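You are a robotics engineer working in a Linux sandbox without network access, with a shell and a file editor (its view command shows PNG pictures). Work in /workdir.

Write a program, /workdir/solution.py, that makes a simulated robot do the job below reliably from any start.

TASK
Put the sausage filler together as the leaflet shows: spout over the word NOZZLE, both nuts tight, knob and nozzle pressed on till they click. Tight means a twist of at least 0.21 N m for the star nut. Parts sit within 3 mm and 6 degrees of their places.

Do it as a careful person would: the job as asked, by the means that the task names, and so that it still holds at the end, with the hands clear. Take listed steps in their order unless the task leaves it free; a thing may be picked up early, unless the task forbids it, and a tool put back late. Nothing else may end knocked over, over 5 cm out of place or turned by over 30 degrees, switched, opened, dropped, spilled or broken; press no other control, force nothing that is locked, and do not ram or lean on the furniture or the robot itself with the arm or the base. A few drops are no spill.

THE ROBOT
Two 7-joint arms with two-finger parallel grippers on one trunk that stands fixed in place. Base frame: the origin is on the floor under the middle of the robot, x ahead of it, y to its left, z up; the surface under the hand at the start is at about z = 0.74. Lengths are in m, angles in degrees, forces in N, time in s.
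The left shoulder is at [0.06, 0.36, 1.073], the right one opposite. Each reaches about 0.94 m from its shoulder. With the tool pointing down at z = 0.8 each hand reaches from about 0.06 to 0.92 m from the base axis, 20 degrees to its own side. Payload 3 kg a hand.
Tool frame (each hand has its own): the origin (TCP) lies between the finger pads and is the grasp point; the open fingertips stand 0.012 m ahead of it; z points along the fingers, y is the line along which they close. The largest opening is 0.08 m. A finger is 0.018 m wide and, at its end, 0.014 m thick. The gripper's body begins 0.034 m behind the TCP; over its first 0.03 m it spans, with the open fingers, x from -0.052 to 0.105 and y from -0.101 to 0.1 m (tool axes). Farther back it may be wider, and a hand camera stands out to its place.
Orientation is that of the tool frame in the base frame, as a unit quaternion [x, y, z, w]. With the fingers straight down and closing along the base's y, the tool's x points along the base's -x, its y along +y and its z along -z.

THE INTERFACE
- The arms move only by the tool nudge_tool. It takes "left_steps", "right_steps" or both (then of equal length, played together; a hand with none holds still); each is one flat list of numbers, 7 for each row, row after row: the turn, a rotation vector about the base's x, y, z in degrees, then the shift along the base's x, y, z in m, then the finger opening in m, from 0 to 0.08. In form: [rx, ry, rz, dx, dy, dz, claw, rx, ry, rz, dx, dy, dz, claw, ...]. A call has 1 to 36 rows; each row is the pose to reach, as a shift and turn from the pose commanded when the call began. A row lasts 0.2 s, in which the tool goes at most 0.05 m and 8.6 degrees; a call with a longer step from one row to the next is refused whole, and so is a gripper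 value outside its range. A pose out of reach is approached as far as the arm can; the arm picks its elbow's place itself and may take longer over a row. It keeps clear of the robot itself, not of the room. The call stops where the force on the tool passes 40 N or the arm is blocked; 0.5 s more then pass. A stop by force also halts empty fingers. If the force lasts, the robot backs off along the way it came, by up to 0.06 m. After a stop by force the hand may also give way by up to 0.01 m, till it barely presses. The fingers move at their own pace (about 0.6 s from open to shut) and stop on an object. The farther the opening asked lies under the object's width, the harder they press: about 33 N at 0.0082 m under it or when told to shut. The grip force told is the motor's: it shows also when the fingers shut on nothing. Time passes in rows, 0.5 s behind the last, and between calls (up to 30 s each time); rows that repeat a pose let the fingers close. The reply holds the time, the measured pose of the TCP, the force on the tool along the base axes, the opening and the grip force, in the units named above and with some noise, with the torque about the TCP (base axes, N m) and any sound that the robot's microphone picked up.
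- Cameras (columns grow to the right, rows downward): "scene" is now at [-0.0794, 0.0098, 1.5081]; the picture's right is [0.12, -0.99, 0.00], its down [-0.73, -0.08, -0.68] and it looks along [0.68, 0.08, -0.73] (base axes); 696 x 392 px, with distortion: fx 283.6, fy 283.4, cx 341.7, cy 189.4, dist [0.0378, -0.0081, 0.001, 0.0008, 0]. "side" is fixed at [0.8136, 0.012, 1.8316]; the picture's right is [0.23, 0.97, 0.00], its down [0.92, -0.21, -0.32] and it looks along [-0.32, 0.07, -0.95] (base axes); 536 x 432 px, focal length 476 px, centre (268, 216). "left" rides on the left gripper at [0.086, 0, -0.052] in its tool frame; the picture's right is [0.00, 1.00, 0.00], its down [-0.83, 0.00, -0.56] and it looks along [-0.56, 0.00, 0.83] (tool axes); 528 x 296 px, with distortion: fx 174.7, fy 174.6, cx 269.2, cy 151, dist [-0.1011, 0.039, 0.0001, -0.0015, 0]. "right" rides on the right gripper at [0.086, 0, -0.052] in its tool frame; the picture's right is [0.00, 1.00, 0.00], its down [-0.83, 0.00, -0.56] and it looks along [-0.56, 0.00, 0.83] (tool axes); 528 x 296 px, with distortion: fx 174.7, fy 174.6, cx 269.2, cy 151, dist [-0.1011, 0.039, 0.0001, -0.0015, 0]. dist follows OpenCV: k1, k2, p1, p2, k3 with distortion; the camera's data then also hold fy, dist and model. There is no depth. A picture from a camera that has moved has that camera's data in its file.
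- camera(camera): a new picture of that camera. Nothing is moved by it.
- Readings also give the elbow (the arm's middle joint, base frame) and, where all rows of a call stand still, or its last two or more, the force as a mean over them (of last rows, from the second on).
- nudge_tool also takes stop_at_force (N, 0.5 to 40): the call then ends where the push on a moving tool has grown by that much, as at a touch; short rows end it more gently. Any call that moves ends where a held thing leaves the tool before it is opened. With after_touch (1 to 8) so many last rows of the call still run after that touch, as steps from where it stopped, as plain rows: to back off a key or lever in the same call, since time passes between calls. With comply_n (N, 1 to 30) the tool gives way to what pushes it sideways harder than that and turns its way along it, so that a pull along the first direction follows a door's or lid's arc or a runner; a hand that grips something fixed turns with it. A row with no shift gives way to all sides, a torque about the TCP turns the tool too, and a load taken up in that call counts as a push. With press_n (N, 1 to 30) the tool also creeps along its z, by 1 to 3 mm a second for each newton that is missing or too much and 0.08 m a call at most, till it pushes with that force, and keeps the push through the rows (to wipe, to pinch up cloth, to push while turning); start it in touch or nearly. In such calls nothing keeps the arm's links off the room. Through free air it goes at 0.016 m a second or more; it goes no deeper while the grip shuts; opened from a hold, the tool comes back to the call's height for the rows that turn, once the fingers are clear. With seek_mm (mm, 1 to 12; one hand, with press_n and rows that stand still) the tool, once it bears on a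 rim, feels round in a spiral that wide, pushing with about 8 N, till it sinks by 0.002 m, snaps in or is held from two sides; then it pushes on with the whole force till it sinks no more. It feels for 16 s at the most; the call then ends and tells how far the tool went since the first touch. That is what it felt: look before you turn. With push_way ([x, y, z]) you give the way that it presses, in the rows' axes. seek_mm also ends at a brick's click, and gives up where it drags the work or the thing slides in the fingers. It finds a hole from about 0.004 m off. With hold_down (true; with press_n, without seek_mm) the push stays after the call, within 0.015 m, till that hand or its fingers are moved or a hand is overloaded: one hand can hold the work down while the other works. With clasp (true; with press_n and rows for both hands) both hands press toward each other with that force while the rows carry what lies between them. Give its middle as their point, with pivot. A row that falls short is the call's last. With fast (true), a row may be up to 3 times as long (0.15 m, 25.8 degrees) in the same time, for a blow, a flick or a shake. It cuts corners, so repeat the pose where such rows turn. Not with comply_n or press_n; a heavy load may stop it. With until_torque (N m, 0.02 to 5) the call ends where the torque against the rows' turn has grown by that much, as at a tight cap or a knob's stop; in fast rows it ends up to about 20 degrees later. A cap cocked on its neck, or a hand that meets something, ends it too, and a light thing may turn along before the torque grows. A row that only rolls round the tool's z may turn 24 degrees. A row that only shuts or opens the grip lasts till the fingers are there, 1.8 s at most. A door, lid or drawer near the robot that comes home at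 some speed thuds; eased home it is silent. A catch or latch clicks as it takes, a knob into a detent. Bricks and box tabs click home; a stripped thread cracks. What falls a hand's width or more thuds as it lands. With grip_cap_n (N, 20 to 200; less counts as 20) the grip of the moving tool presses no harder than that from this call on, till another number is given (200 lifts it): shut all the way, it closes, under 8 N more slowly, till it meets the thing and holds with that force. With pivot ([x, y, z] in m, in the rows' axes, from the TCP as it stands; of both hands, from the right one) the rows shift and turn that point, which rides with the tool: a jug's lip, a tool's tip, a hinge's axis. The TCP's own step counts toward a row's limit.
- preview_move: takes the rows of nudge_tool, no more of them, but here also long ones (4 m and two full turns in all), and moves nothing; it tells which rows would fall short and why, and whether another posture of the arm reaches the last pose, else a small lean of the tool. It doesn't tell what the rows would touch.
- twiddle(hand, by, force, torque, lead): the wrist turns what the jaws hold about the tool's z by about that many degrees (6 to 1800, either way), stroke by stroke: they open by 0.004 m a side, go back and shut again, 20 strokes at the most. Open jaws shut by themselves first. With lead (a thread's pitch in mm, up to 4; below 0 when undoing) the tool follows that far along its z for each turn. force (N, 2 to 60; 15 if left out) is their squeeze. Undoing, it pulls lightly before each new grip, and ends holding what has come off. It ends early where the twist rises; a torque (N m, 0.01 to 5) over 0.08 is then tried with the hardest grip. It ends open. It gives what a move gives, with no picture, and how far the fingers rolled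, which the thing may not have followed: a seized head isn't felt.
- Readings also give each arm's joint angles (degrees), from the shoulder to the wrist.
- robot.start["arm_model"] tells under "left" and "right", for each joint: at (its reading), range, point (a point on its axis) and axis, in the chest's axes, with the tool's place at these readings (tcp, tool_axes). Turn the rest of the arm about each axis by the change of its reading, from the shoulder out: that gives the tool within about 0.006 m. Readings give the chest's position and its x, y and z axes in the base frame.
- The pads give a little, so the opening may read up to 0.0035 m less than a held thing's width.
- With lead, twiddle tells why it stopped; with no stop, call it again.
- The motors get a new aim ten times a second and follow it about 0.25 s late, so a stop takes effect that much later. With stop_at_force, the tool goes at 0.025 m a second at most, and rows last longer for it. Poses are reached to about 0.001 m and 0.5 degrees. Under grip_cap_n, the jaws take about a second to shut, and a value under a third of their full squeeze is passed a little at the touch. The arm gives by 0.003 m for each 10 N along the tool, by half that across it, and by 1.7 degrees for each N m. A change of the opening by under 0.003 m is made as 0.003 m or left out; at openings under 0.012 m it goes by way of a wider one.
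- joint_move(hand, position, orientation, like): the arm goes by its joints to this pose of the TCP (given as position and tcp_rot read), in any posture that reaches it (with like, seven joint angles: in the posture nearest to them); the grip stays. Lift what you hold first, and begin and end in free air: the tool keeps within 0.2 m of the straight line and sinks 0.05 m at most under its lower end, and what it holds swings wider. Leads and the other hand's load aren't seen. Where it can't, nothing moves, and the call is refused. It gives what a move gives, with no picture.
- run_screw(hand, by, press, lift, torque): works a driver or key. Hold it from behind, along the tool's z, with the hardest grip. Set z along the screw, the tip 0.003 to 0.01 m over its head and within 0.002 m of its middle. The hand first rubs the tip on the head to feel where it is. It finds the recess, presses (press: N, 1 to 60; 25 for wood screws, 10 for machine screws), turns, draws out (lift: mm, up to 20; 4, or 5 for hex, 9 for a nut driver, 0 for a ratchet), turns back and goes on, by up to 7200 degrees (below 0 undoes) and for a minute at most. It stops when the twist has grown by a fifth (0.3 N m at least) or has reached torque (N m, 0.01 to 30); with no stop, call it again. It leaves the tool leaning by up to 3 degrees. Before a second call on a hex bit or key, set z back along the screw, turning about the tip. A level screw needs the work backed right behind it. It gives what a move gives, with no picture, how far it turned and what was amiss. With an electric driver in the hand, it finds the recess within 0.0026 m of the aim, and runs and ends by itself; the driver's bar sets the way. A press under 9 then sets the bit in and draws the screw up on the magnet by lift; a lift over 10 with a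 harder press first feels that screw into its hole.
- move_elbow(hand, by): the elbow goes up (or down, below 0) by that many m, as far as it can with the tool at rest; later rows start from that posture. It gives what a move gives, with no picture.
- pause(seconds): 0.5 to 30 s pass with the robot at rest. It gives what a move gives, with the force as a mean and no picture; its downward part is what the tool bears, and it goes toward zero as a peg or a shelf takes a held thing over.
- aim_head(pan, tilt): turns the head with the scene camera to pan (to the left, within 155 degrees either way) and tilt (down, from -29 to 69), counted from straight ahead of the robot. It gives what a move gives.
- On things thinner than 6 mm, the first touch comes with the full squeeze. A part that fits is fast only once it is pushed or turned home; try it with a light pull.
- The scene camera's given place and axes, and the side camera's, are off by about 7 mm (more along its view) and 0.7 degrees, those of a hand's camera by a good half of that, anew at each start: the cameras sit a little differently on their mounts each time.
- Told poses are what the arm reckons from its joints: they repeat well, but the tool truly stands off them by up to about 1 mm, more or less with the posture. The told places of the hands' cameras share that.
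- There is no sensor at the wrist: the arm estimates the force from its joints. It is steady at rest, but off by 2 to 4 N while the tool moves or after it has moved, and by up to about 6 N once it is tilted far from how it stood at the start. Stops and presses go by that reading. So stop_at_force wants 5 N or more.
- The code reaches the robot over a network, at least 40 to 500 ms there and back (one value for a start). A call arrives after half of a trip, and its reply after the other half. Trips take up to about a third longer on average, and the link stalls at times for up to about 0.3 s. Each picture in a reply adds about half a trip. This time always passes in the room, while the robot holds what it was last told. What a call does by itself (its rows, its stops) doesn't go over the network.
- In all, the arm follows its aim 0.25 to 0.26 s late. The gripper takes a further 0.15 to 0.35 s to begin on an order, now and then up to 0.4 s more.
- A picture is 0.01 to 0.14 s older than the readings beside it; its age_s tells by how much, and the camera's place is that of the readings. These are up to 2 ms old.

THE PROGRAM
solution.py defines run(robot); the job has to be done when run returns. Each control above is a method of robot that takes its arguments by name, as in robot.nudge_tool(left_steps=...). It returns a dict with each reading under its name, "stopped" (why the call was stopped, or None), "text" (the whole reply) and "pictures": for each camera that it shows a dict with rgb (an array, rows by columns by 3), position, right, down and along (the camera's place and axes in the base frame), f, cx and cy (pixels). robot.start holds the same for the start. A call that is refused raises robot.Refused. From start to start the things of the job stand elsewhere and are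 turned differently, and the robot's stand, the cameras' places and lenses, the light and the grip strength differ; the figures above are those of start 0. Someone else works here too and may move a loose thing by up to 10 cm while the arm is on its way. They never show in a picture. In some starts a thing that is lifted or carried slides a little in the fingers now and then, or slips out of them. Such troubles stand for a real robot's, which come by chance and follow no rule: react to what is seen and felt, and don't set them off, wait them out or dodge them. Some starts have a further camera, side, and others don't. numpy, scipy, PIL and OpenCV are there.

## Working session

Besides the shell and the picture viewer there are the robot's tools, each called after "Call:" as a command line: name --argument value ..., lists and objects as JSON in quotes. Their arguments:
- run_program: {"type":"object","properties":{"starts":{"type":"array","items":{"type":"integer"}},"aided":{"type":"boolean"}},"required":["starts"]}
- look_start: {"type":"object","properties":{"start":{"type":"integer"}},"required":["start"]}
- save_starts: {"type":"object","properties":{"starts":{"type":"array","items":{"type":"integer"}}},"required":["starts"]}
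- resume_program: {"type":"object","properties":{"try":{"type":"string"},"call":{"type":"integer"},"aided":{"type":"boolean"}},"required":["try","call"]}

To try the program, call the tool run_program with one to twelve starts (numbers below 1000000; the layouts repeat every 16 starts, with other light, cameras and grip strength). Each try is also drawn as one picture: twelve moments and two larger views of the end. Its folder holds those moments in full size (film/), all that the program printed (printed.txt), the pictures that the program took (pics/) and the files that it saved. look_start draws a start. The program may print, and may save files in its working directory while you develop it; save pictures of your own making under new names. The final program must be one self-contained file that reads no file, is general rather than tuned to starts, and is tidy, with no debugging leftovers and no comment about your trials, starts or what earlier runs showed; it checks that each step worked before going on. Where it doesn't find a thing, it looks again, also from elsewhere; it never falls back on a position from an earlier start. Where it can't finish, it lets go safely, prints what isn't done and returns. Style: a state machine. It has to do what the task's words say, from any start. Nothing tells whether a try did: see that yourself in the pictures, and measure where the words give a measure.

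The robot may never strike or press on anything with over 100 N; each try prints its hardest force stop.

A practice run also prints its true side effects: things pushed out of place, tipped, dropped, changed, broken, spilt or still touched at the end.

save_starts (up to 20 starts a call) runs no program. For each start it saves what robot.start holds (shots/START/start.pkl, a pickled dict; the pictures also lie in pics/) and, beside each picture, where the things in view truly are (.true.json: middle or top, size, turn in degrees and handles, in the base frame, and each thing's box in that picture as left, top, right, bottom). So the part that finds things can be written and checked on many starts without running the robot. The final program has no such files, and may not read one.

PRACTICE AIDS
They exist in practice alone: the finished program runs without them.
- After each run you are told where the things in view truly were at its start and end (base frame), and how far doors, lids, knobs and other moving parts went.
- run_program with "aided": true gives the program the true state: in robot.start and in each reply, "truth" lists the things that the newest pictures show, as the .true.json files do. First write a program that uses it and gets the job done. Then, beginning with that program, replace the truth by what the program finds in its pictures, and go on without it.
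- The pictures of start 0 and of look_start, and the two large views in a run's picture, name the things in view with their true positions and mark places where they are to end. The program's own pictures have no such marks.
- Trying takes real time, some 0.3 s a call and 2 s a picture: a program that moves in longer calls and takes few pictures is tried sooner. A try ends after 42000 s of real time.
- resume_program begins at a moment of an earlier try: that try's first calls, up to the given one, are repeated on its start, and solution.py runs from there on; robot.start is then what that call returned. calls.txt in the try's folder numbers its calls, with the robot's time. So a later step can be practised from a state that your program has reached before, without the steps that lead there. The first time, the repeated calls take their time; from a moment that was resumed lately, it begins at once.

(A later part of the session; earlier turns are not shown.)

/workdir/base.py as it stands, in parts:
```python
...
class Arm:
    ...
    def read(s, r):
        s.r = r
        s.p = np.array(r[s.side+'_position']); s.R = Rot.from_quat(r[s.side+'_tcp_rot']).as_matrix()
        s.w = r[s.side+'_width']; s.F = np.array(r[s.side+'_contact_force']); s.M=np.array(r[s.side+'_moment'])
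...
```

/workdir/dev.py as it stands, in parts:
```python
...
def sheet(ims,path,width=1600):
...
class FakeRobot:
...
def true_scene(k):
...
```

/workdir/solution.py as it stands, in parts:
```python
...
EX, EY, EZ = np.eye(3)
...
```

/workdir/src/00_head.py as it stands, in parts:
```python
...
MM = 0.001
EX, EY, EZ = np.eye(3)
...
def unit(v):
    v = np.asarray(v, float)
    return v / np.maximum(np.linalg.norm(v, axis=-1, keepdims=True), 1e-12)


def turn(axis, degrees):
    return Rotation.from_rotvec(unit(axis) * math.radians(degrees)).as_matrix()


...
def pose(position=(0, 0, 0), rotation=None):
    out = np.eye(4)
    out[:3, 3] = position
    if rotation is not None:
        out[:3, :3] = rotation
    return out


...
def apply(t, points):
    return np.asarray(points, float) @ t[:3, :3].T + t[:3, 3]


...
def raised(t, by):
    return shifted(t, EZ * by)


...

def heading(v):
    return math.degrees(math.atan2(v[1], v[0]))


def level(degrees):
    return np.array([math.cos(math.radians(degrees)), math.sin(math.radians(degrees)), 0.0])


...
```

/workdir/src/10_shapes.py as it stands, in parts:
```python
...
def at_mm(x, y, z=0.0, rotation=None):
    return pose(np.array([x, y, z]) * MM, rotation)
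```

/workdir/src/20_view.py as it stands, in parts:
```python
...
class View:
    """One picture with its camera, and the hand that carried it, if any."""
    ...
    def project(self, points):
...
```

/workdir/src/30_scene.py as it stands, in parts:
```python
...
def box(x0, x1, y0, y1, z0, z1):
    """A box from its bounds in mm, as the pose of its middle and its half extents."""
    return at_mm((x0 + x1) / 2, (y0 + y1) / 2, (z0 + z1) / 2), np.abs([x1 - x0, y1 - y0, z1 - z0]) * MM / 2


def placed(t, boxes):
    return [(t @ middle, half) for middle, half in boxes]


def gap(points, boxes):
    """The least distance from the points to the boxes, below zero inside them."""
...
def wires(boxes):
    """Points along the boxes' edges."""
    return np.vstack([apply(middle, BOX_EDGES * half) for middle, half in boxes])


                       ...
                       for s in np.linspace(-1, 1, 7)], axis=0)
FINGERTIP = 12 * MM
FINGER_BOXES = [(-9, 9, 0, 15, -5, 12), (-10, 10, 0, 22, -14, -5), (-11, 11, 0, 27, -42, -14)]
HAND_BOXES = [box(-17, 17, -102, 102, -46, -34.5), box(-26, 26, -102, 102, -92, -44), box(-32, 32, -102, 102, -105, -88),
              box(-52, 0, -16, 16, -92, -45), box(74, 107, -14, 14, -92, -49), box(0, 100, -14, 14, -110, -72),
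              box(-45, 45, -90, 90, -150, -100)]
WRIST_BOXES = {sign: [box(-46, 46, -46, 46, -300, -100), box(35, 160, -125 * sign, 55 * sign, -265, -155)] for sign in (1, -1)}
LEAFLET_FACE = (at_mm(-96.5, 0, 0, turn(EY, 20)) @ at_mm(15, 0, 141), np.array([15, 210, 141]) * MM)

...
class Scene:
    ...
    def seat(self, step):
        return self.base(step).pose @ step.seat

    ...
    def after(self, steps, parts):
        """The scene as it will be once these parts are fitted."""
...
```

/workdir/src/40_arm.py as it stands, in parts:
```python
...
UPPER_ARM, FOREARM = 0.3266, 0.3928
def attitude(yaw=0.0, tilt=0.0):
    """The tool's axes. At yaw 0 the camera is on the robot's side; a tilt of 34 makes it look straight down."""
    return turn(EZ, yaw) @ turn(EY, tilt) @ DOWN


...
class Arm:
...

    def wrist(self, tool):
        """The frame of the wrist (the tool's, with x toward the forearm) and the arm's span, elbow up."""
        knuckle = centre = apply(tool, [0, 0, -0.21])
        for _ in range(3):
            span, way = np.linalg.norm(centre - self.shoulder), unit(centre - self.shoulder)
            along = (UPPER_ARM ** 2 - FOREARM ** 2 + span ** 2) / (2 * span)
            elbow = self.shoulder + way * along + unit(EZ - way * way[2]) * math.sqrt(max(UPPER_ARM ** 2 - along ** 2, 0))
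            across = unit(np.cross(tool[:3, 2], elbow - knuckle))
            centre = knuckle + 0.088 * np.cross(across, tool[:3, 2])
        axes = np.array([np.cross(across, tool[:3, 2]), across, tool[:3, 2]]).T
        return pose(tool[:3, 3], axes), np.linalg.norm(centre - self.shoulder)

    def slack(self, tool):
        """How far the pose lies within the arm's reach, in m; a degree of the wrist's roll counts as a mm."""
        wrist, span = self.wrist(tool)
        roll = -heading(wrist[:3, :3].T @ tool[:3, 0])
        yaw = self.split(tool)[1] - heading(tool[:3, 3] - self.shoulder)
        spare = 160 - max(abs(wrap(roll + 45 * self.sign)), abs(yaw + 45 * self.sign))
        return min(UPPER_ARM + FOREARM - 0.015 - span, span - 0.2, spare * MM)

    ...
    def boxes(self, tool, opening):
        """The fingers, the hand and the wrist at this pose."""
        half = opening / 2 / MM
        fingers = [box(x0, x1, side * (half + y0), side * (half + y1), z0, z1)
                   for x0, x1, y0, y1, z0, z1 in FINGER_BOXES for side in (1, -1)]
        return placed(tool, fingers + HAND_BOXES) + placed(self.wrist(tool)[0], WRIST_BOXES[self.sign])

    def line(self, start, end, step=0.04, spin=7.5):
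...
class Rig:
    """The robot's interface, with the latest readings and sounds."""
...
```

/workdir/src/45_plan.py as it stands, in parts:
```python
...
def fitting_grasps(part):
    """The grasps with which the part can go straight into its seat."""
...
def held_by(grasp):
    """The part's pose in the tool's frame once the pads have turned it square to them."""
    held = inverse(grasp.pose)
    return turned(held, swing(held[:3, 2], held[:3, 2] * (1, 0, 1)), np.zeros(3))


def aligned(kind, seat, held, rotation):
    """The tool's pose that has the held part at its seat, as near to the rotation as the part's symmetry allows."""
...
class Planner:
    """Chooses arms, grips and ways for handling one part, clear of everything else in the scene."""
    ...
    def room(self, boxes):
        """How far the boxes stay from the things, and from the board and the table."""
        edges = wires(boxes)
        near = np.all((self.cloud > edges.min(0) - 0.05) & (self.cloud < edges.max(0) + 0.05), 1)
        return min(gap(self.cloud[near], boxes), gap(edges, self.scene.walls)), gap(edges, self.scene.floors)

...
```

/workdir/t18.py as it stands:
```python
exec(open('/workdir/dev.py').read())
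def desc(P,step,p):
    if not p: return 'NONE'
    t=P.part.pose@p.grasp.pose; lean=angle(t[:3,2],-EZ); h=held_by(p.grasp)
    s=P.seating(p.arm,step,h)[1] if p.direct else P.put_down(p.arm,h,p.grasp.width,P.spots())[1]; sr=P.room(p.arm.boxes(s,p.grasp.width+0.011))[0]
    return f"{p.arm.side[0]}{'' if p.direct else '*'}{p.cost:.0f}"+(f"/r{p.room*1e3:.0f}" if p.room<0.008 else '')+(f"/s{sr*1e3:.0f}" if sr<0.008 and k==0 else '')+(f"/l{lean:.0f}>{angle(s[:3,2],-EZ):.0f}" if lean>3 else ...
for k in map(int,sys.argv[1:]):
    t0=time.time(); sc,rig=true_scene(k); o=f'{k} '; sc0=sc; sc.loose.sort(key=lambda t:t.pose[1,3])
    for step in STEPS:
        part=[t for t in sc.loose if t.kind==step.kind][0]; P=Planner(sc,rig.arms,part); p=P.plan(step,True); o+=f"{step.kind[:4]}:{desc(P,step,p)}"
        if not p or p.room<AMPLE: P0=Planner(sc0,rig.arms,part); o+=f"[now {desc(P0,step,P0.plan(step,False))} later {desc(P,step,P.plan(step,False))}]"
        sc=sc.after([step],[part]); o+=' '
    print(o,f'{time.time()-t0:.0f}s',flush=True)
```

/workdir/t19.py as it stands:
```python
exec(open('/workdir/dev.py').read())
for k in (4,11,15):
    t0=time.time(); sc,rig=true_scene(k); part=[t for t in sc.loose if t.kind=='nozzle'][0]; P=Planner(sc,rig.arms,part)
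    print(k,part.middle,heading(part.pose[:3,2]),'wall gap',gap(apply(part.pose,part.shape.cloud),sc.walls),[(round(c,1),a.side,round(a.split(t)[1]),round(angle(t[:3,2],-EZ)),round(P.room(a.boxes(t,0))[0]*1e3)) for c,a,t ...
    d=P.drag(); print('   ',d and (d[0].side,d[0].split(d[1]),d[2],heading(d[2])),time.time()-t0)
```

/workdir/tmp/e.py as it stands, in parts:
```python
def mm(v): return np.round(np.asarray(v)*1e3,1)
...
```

```bash
cd /workdir && cat > t20.py <<'EOF'
exec(open('/workdir/dev.py').read())
def why(P,arm,t,op):
    return f"slack {arm.slack(t)*1e3:.0f}/{arm.slack(raised(t,0.06))*1e3:.0f} "+' '.join(f"{i}:{'/'.join(str(round(x*1e3)) for x in (gap(P.cloud,[b]),gap(wires([b]),P.scene.walls),gap(wires([b]),P.scene.floors)))}" for i,b in enumerate(arm.boxes(t,op)) if min(P.room([b]))<0.004)
if __name__=='__main__':
  for k in (4,11):
    sc,rig=true_scene(k); part=[t for t in sc.loose if t.kind=='nozzle'][0]; P=Planner(sc,rig.arms,part); top=apply(part.pose,EZ*0.013)+EZ*0.013
    print(k,top-sc.stand.pose[:3,3],sc.fixtures[0].pose[:3,3]-sc.stand.pose[:3,3],heading(sc.fixtures[0].pose[:3,0]))
    for lean in (0,-7,-14,-21,-28):
        t=pose(top,attitude(3,lean))@at_mm(0,0,-12); print(lean,why(P,rig.right,t,0))
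  sc,rig=true_scene(3); head=[t for t in sc.loose if t.kind=='head'][0]; sc=sc.after(STEPS[:1],[head]); part=[t for t in sc.loose if t.kind=='ring'][0]; P=Planner(sc,rig.arms,part)
  h=held_by(fitting_grasps(part)[0]); seat=raised(sc.seat(STEPS[1]),0.0125)
  for yaw in (-120,-105,-90,-75,-60,60,75,90,105):
    t=aligned('ring',seat,h,attitude(yaw)); print(yaw,t[:3,3],why(P,rig.left if yaw<0 else rig.right,t,0.018))
EOF
python3 t20.py
```

```text
4 [ 0.1379 -0.0732  0.0146] [ 0.2466  0.0752 -0.0108] 1.4198993748461748
0 slack 17/22 9:50/-6/50 14:-6/50/50
-7 slack 41/47 9:50/3/50 14:-22/50/50
-14 slack 62/69 14:-35/50/50
-21 slack 79/89 13:3/50/50 14:-22/50/50
-28 slack 80/82 13:-6/50/50 14:-5/50/50
11 [ 0.1658 -0.116   0.0139] [ 0.2688  0.0468 -0.0107] 2.7479421900948426
0 slack 93/93 9:37/-8/50 13:26/4/50 14:-4/50/50
-7 slack 90/90 9:37/1/50 14:-6/50/50
-14 slack 84/85 14:-9/50/50
-21 slack 73/77 14:-3/50/50
-28 slack 55/63 
-120 [ 0.7192 -0.0328  0.828 ] slack 24/25 0:2/50/50 9:-8/50/50 12:-1/50/50 13:-2/50/50
-105 [ 0.7219 -0.0264  0.828 ] slack 25/26 0:2/50/50 9:-3/50/50 13:3/50/50
-90 [ 0.7228 -0.0195  0.828 ] slack 28/28 0:2/50/50 13:1/50/50
-75 [ 0.7219 -0.0127  0.828 ] slack 32/32 0:2/50/50 11:-5/50/50 13:-4/50/50
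-60 [ 0.7192 -0.0063  0.828 ] slack 37/38 0:2/50/50 11:-14/50/50 12:-1/50/50 13:-9/50/50
60 [ 0.6733 -0.0063  0.828 ] slack 84/84 0:2/50/50 9:-8/50/50 12:-1/50/50 13:-9/50/50
75 [ 0.6707 -0.0127  0.828 ] slack 89/90 0:2/50/50 9:-3/50/50 13:-4/50/50
90 [ 0.6698 -0.0195  0.828 ] slack 93/94 0:2/50/50 13:0/50/50
105 [ 0.6707 -0.0264  0.828 ] slack 96/96 0:2/50/50 11:-5/50/50 13:2/50/50
```

```bash
cd /workdir && python3 - <<'EOF'
s=open('src/30_scene.py').read()
a=s.index('def placed('); b=s.index('FINGERTIP =')
s=s[:a]+'''def drum(radius, z0, z1, frame=np.eye(4)):
    """A cylinder along the frame's z, in mm. It serves wherever a box does."""
    return frame @ at_mm(0, 0, (z0 + z1) / 2), np.array([radius, abs(z1 - z0) / 2]) * MM


def placed(t, boxes):
    return [(t @ middle, half) for middle, half in boxes]


def gap(points, boxes):
    """The least distance from the points to the boxes, below zero inside them; 0.05 at the most."""
    least = 0.05
    for middle, half in boxes:
        out = np.abs((points - middle[:3, 3]) @ middle[:3, :3])
        out = (out if len(half) == 3 else np.c_[np.hypot(out[:, 0], out[:, 1]), out[:, 2]]) - half
        far = out.max(1)
        near = far < least
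        if near.any():
            least = min(least, np.min(np.linalg.norm(np.maximum(out[near], 0), axis=1) + np.minimum(far[near], 0)))
    return least


def wires(boxes):
    """Points along the boxes' edges."""
    return np.vstack([apply(middle, BOX_EDGES * half if len(half) == 3 else DRUM_EDGES * half[[0, 0, 1]])
                      for middle, half in boxes])


BOX_EDGES = np.unique([np.roll([s, a, b], k) for k in range(3) for a in (-1, 1) for b in (-1, 1)
                       for s in np.linspace(-1, 1, 7)], axis=0)
DRUM_EDGES = np.array([level(a) + EZ * z for a in range(0, 360, 20) for z in (-1, 0, 1)])
'''+s[b:]
a=s.index('WRIST_BOXES'); b=s.index('LEAFLET_FACE')
s=s[:a]+'''WRIST_BOXES = [drum(46, -295, -100), box(0, 88, -45, 45, -262, -158)]
FOREARM_BOXES = [drum(53, -50, 95, at_mm(0, 0, 0, turn(EX, -90))), drum(42, 95, 130, at_mm(0, 0, 0, turn(EX, -90))),
                 box(-42, 42, 40, 122, 0, 180), drum(58, 180, 330)]
'''+s[b:]
open('src/30_scene.py','w').write(s)
s=open('src/40_arm.py').read()
a=s.index('    def wrist('); b=s.index('    def slack(')
s=s[:a]+'''    def wrist(self, tool):
        """With the elbow up: the wrist's frame (the tool's, x toward the forearm) and the forearm's (z toward the elbow)."""
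        knuckle = centre = apply(tool, [0, 0, -0.21])
        for _ in range(3):
            span, way = np.linalg.norm(centre - self.shoulder), unit(centre - self.shoulder)
            along = (UPPER_ARM ** 2 - FOREARM ** 2 + span ** 2) / (2 * span)
            elbow = self.shoulder + way * along + unit(EZ - way * way[2]) * math.sqrt(max(UPPER_ARM ** 2 - along ** 2, 0))
            across = unit(np.cross(tool[:3, 2], elbow - knuckle))
            centre = knuckle + 0.088 * np.cross(across, tool[:3, 2])
        return (pose(tool[:3, 3], frame_of(across, tool[:3, 2])),
                pose(centre, frame_of(-across * self.sign, unit(elbow - centre))))

'''+s[b:]
s=s.replace('''        wrist, span = self.wrist(tool)
''','''        wrist, forearm = self.wrist(tool)
        span = np.linalg.norm(forearm[:3, 3] - self.shoulder)
''')
s=s.replace('''        return placed(tool, fingers + HAND_BOXES) + placed(self.wrist(tool)[0], WRIST_BOXES[self.sign])
''','''        wrist, forearm = self.wrist(tool)
        return placed(tool, fingers + HAND_BOXES) + placed(wrist, WRIST_BOXES) + placed(forearm, FOREARM_BOXES)
''').replace('"""The fingers, the hand and the wrist at this pose."""','"""The fingers, the hand, the wrist and the forearm at this pose."""')
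open('src/40_arm.py','w').write(s)
s=open('src/00_head.py').read()
s=s.replace('''def heading(v)''','''def frame_of(y, z):
    return np.array([np.cross(y, z), y, z]).T


def heading(v)''')
open('src/00_head.py','w').write(s)
EOF
cat > t21.py <<'EOF'
exec(open('/workdir/dev.py').read())
ims=[]
for k,cam,box_ in ((0,'scene',(130,0,640,150)),(0,'side',(0,0,450,300))):
    rig=Rig(FakeRobot(k)); v=View(rig.robot.start['pictures'][cam]); x0,y0,x1,y1=box_; s=2.5 if cam=='scene' else 2
    im=cv2.resize(v.rgb[y0:y1,x0:x1,::-1],None,fx=s,fy=s,interpolation=cv2.INTER_CUBIC)
    for a in rig.arms:
        for u in v.project(wires(a.boxes(a.pose,0.08)[-6:])): cv2.circle(im,tuple(np.round((u-[x0,y0])*s).astype(int)),1,(0,255,0),-1)
    ims.append(im)
sheet(ims,'tmp/a.png',1300)
EOF
python3 t21.py
```

```text
(no output)
```

View /workdir/tmp/a.png

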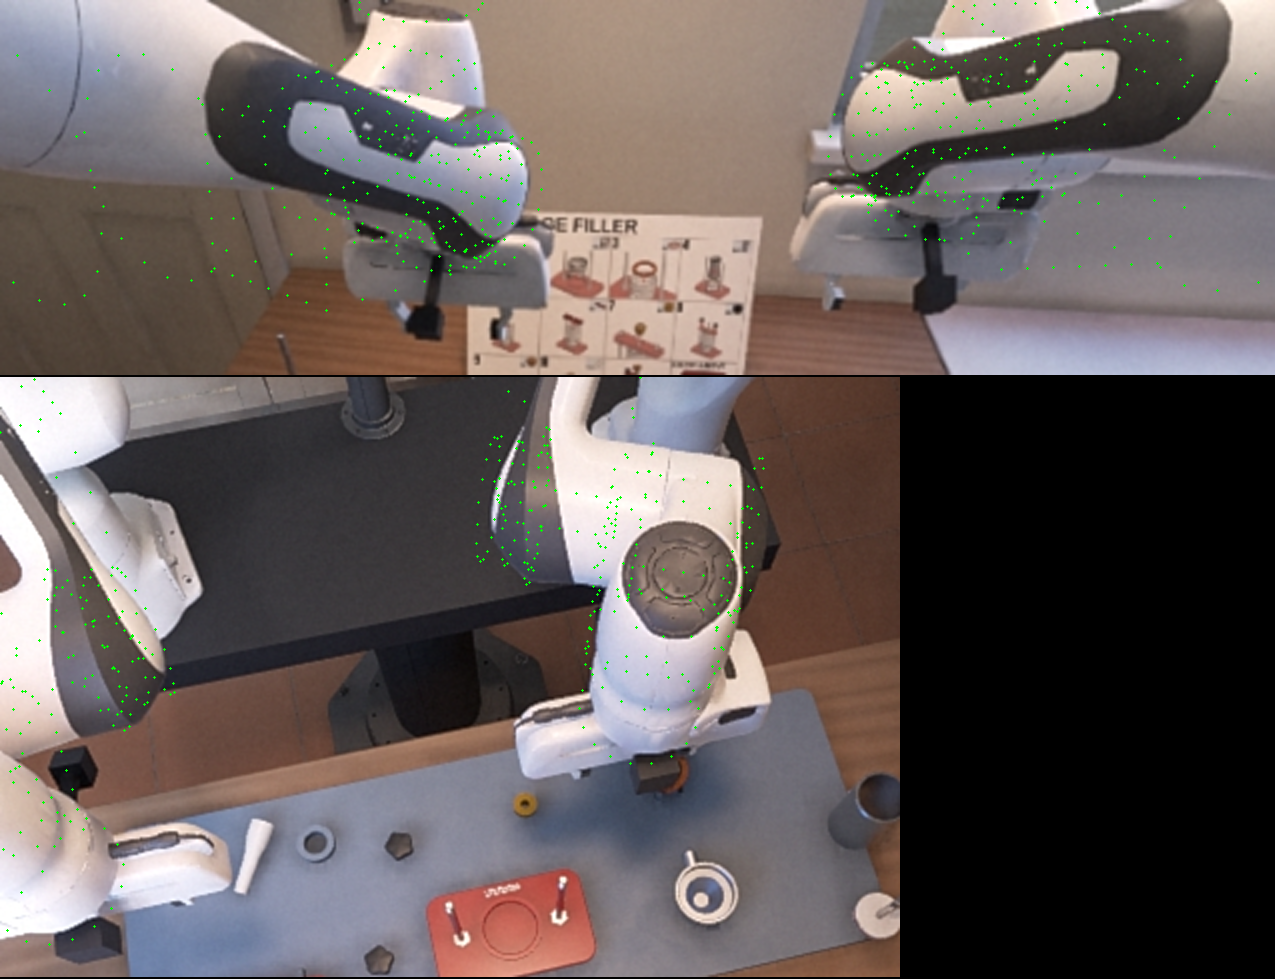

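```bash
cd /workdir && export OMP_NUM_THREADS=1 OPENBLAS_NUM_THREADS=1; (python3 t18.py 0 1 2 3 4 5 6 7; python3 t20.py | head -12) > tmp/o1 2>&1 & (python3 t18.py 8 9 10 11 12 13 14 15; python3 t19.py) > tmp/o2 2>&1; wait; cat tmp/o1 tmp/o2 | sed 's/ barr:l4 plun:l4//; s/ knob:r4//; s/np.float64//g'
```

```text
0 head:l5/s6 ring:l8/s2 bar:r6/s7/l10>10 bush:l8/s1 nut:r4 nut:r4 nozz:r11/s6/l32>28  3s
1 head:l5 ring:l8 bar:r8/r8 bush:r9 nut:r4 nut:r4 nozz:r12/l29>25  3s
2 head:l6 ring:l8 barr:l5 plun:l5/l15>15 bar:r6/l10>10 bush:NONE[now r*20/r6/t90/w28 later r*20/r6/t90/w28] nut:r4 nut:r4 nozz:r11/l32>28  7s
3 head:l7 ring:l9 barr:l4 plun:l5/l15>15 bar:r7 bush:r8 nut:r4 nut:l4 nozz:NONE[now r*7/t95/w26 later r*7/t95/w26]  14s
4 head:NONE[now l*4/t0/w5 later l*4/t0/w5] ring:l8 bar:r8/l10>10 bush:r8 nut:r4 nut:r4 nozz:NONE[now NONE later NONE]  8s
5 head:r6 ring:l8 barr:l4 plun:r4 bar:r6/l10>10 bush:r9 nut:NONE[now r*10/l31>30/t0/w31 later r*11/l31>30/t0/w31] nut:r5 nozz:NONE[now r*10/t95/w23 later r*10/t95/w23]  36s
6 head:l5 ring:l8 barr:NONE[now l*10/l31>61/t0/w60 later l*10/l31>61/t0/w60] plun:l4 bar:NONE[now r*4/t0/w36 later r*4/t0/w36] bush:r11 nut:NONE[now r*12/l31>52/t6/w31 later r*11/l31>52/t6/w31] nut:NONE[now r*4/t0/w31 later r*4/t0/w31] knob:l4 nozz:NONE[now r*10/t95/w23 later r*10/t95/w23]  27s
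7 head:l9/r2[now l*4/t0/w5 later l*4/t0/w5] ring:l8 bar:r7 bush:r9 nut:r4 nut:r4 knob:NONE[now r*8/l15>45/t0/w43 later r*8/l15>45/t0/w43] nozz:NONE[now r*7/t95/w26 later r*6/t95/w26]  22s
4 [ 0.1379 -0.0732  0.0146] [ 0.2466  0.0752 -0.0108] 1.4198993748461748
0 slack 17/22 9:50/-6/50
-7 slack 41/47 9:50/3/50 15:-18/50/50
-14 slack 62/69 15:-31/50/50
-21 slack 79/89 14:4/50/50 15:-14/50/50
-28 slack 80/82 13:-3/50/50 14:-5/50/50
11 [ 0.1658 -0.116   0.0139] [ 0.2688  0.0468 -0.0107] 2.7479421900948426
0 slack 93/93 9:37/-8/50
-7 slack 90/90 9:37/1/50 16:-11/50/50
-14 slack 84/85 16:-14/50/50
-21 slack 73/77 
-28 slack 55/63 
8 head:l5 ring:l8 barr:l4 plun:l5/l15>15 bar:r6/l10>10 bush:l9/l5>0 nut:r4 nut:r5 nozz:r13/r7/l29>25  4s
9 head:l6 ring:l8 bar:r6/l10>10 bush:l9 nut:r4 nut:r4 nozz:r11/l30>25  3s
10 head:l5 ring:l9 bar:r7/l10>10 bush:l9 nut:l5 nut:NONE[now r*9/l45>16/t0/w31 later r*9/l45>16/t0/w31] nozz:NONE[now r*7/t95/w15 later r*6/r7/t95/w26]  26s
11 head:l5 ring:l8 barr:l4 plun:l5/l15>15 bar:r6/l10>10 bush:l10/l5>0 nut:r4 nut:r4 nozz:NONE[now NONE later NONE]  8s
12 head:l5 ring:l8 bar:r8 bush:l8 nut:r4 nut:l4 nozz:NONE[now r*6/r5/t95/w26 later r*6/r5/t95/w26]  10s
13 head:l5 ring:l8 barr:NONE[now l*9/l31>59/t0/w60 later l*9/l31>59/t0/w60] plun:l4 bar:r7 bush:r9 nut:r4 nut:l4 nozz:r12/l30>25  7s
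14 head:l5 ring:l8 barr:NONE[now l*11/l31>60/t0/w60 later l*9/l31>60/t0/w60] plun:l4 bar:r6/l10>10 bush:r9 nut:r4 nut:l4 knob:l4 nozz:r13/l29>25  8s
15 head:l5 ring:l8 barr:r8 plun:l4 bar:r6/l10>10 bush:l8 nut:r4 nut:l6/l11>0 knob:l4 nozz:NONE[now NONE later NONE]  10s
4 [ 0.7782 -0.0646  0.7518] 98.45905117850221 wall gap 0.005180625640794953 []
    None 0.26691341400146484
11 [ 0.6533 -0.0575  0.7507] 103.92779070293187 wall gap 0.0024738272860259855 [((5.6), 'right', 14, 21, 10), ((6.1), 'right', 2, 21, 15), ((7.6), 'right', -10, 21, 11), ((8.4), 'left', 26, 14, 4), ((10.3), 'left', 2, 7, 1), ((12.5), 'left', 38, 21, 3)]
    ('right', (array([ 0.0882, -0.3557,  0.    ]), 13.927790702931873), array([ 0.0096, -0.1397,  0.    ]), -86.07220929706814) 2.1626250743865967
15 [0.6339 0.0557 0.7615] 63.23901307569699 wall gap 0.03863246091609033 [((4.1), 'left', -15, 7, 16), ((4.3), 'left', -15, 0, 6), ((4.7), 'right', -15, 7, 16), ((5.0), 'right', -15, 0, 6), ((5.1), 'left', -15, 14, 17), ((5.1), 'left', -3, 7, 17)]
    None 3.0867509841918945
```

```bash
cd /workdir && cat > t22.py <<'EOF'
exec(open('/workdir/dev.py').read())
rng=np.random.default_rng(0)
def opt(f,lo,hi,n=1500):
    lo,hi=np.array(lo,float),np.array(hi,float); X=rng.uniform(lo,hi,(n,len(lo))); S=np.array([f(x) for x in X]); out=[]
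    for i in np.argsort(-S)[:3]:
        x,s=X[i],S[i]
        for j in range(250):
            y=np.clip(x+rng.normal(0,0.06*(1-j/270),len(lo))*(hi-lo),lo,hi); t=f(y)
            if t>s: x,s=y,t
        out.append((round(s*1e3,1),np.round(x).tolist()))
    return max(out)
k=int(sys.argv[1]); sc,rig=true_scene(k); part=[t for t in sc.loose if t.kind=='nozzle'][0]; P=Planner(sc,rig.arms,part); hd=heading(part.pose[:3,2])
for arm in rig.arms:
  for side in (0,180):
    def f(x):
        h,skew,lean,roll,back=x; c=apply(part.pose,EZ*h*MM); t=pose(c,attitude(hd+side+skew,lean)@turn(EX,roll))@at_mm(0,0,-back)
        r,fl=P.room(arm.boxes(t,(np.interp(h,[24,48,85],[26,16,13])+abs(skew)*0.4+12)*MM)); return min(r,fl*5,arm.slack(t))
    def g(x):
        skew,lean,roll=x; top=apply(part.pose,EZ*0.013)+EZ*0.013; t=pose(top,attitude(hd+side+90+skew,lean)@turn(EX,roll))@at_mm(0,-14*np.sign(roll)*0,-14)
        r,fl=P.room(arm.boxes(t,0)); return min(r,fl*5,arm.slack(t))
    print(k,arm.side,side,'grip',opt(f,[12,-45,-35,-25,2],[75,45,45,25,9],500),'press',opt(g,[-30,-30,-35],[30,30,35],300),flush=True)
EOF
export OMP_NUM_THREADS=1 OPENBLAS_NUM_THREADS=1; (python3 t22.py 4; python3 t22.py 11) > tmp/o1 2>&1 & python3 t22.py 15 > tmp/o2 2>&1; wait; cat tmp/o1 tmp/o2 | sed 's/np.float64//g'
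```

```text
4 left 0 grip ((-13.2), [66.0, -5.0, 43.0, -3.0, 8.0]) press ((-11.5), [11.0, 21.0, -13.0])
4 left 180 grip ((-13.2), [61.0, -0.0, -28.0, 7.0, 8.0]) press ((-11.5), [1.0, -23.0, 9.0])
4 right 0 grip ((-13.2), [57.0, -3.0, -2.0, -6.0, 7.0]) press ((11.2), [-30.0, 30.0, 23.0])
4 right 180 grip ((-13.5), [42.0, -15.0, 22.0, -1.0, 8.0]) press ((13.2), [-11.0, -21.0, -35.0])
11 left 0 grip ((-13.3), [75.0, -34.0, -15.0, -7.0, 9.0]) press ((7.6), [-30.0, 30.0, 35.0])
11 left 180 grip ((-12.7), [66.0, -38.0, 43.0, -4.0, 9.0]) press ((16.5), [-30.0, -19.0, -26.0])
11 right 0 grip ((-12.7), [75.0, -15.0, 12.0, -6.0, 7.0]) press ((13.9), [26.0, 30.0, -17.0])
11 right 180 grip ((-11.7), [75.0, 22.0, 7.0, 7.0, 7.0]) press ((17.5), [-3.0, -30.0, 10.0])
15 left 0 grip ((16.2), [46.0, -45.0, 11.0, -4.0, 9.0]) press ((10.1), [-12.0, -19.0, 12.0])
15 left 180 grip ((1.1), [12.0, -21.0, -3.0, 14.0, 9.0]) press ((22.1), [30.0, 24.0, -2.0])
15 right 0 grip ((13.0), [41.0, -45.0, 14.0, -4.0, 8.0]) press ((13.0), [28.0, 5.0, -10.0])
15 right 180 grip ((-0.3), [32.0, -17.0, -3.0, 4.0, 6.0]) press ((22.1), [30.0, 24.0, -2.0])
```

```bash
cd /workdir; ls; wc -l src/*.py; cat build.sh; cat devlog.py
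```

```text
base.py
build.sh
cal0.py
dev.py
devlog.py
exp
mont.py
pics
runs
shots
solution.py
src
start0
t1.py
t10.py
t11.py
t12.py
t13.py
t14.py
t15.py
t16.py
t17.py
t18.py
t19.py
t2.py
t20.py
t21.py
t22.py
t3.py
t3b.py
t4.py
t5.py
t6.py
t7.py
t8.py
t9.py
tmp
up.py
  100 src/00_head.py
  138 src/10_shapes.py
   54 src/15_parts.py
  212 src/20_view.py
  141 src/25_calib.py
  107 src/30_scene.py
  173 src/35_find.py
  153 src/40_arm.py
  240 src/45_plan.py
 1318 total
#!/bin/bash
# build.sh exp.py : library + logging + experiment -> solution.py
cd /workdir; cat src/[0-9]*.py devlog.py $1 > solution.py; python3 -c "import ast;ast.parse(open('solution.py').read())"

# ---- development logging
import pickle, atexit
np.set_printoptions(precision=4, suppress=True, linewidth=170)
LOG=[]; TAG=['']; LOGF=open('log.txt','w')
def note(*a):
    print(*a,file=LOGF); LOGF.flush()
_call=Rig.call
def _logged(self,tool,**kw):
    r=_call(self,tool,**kw)
    self.n=getattr(self,'n',0)+1
    if r.get('truth'): self.truth=r['truth']
    side='left' if ('left_steps' in kw or kw.get('hand')=='left' or kw.get('camera')=='left') else 'right'
    if tool=='camera':
        c=kw['camera']; arm=getattr(self,c,None)
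        LOG.append(dict(tag=TAG[0],n=self.n,side=c,pic=r['pictures'][c],tool=arm and arm.pose,opening=arm and arm.opening,mount=arm and arm.mount,truth=r.get('truth')))
        note(f'#{self.n} camera {c} [{len(LOG)-1}] {TAG[0]}')
    elif tool=='preview_move': note(f'#{self.n} preview {side}', r['text'][:300].replace('\n',' | '))
    else:
        std=('time','left_','right_','chest','head pan','left joints','right joints','truth')
        extra=' | '.join(l for l in r['text'].split('\n') if not l.startswith(std+('stops so far',))).replace('; the commanded pose now lies on the row\'s line, as far along as the tool got','').replace('the force on the tool changed by as much as was asked','TOUCH')
        o=' '.join(f'{k}={np.round(v,3)}' for k,v in kw.items() if not k.endswith('steps') and k!='hand')
        note(f"#{self.n} t{r.get('time')} {tool[:7]} {side[0]} {o or ''} p{r.get(side+'_position')} F{r.get(side+'_contact_force')} M{r.get(side+'_moment')} w{r.get(side+'_width')} g{r.get(side+'_finger_force')} {extra[:400]}")
    return r
Rig.call=_logged
def dump(): pickle.dump(LOG,open('log.pkl','wb'))
def truth(rig,name): return [t for t in getattr(rig,'truth',rig.robot.start.get('truth')) if t['name'].endswith(name)]
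def run(robot):
    try: main(robot)
    finally: dump()
```

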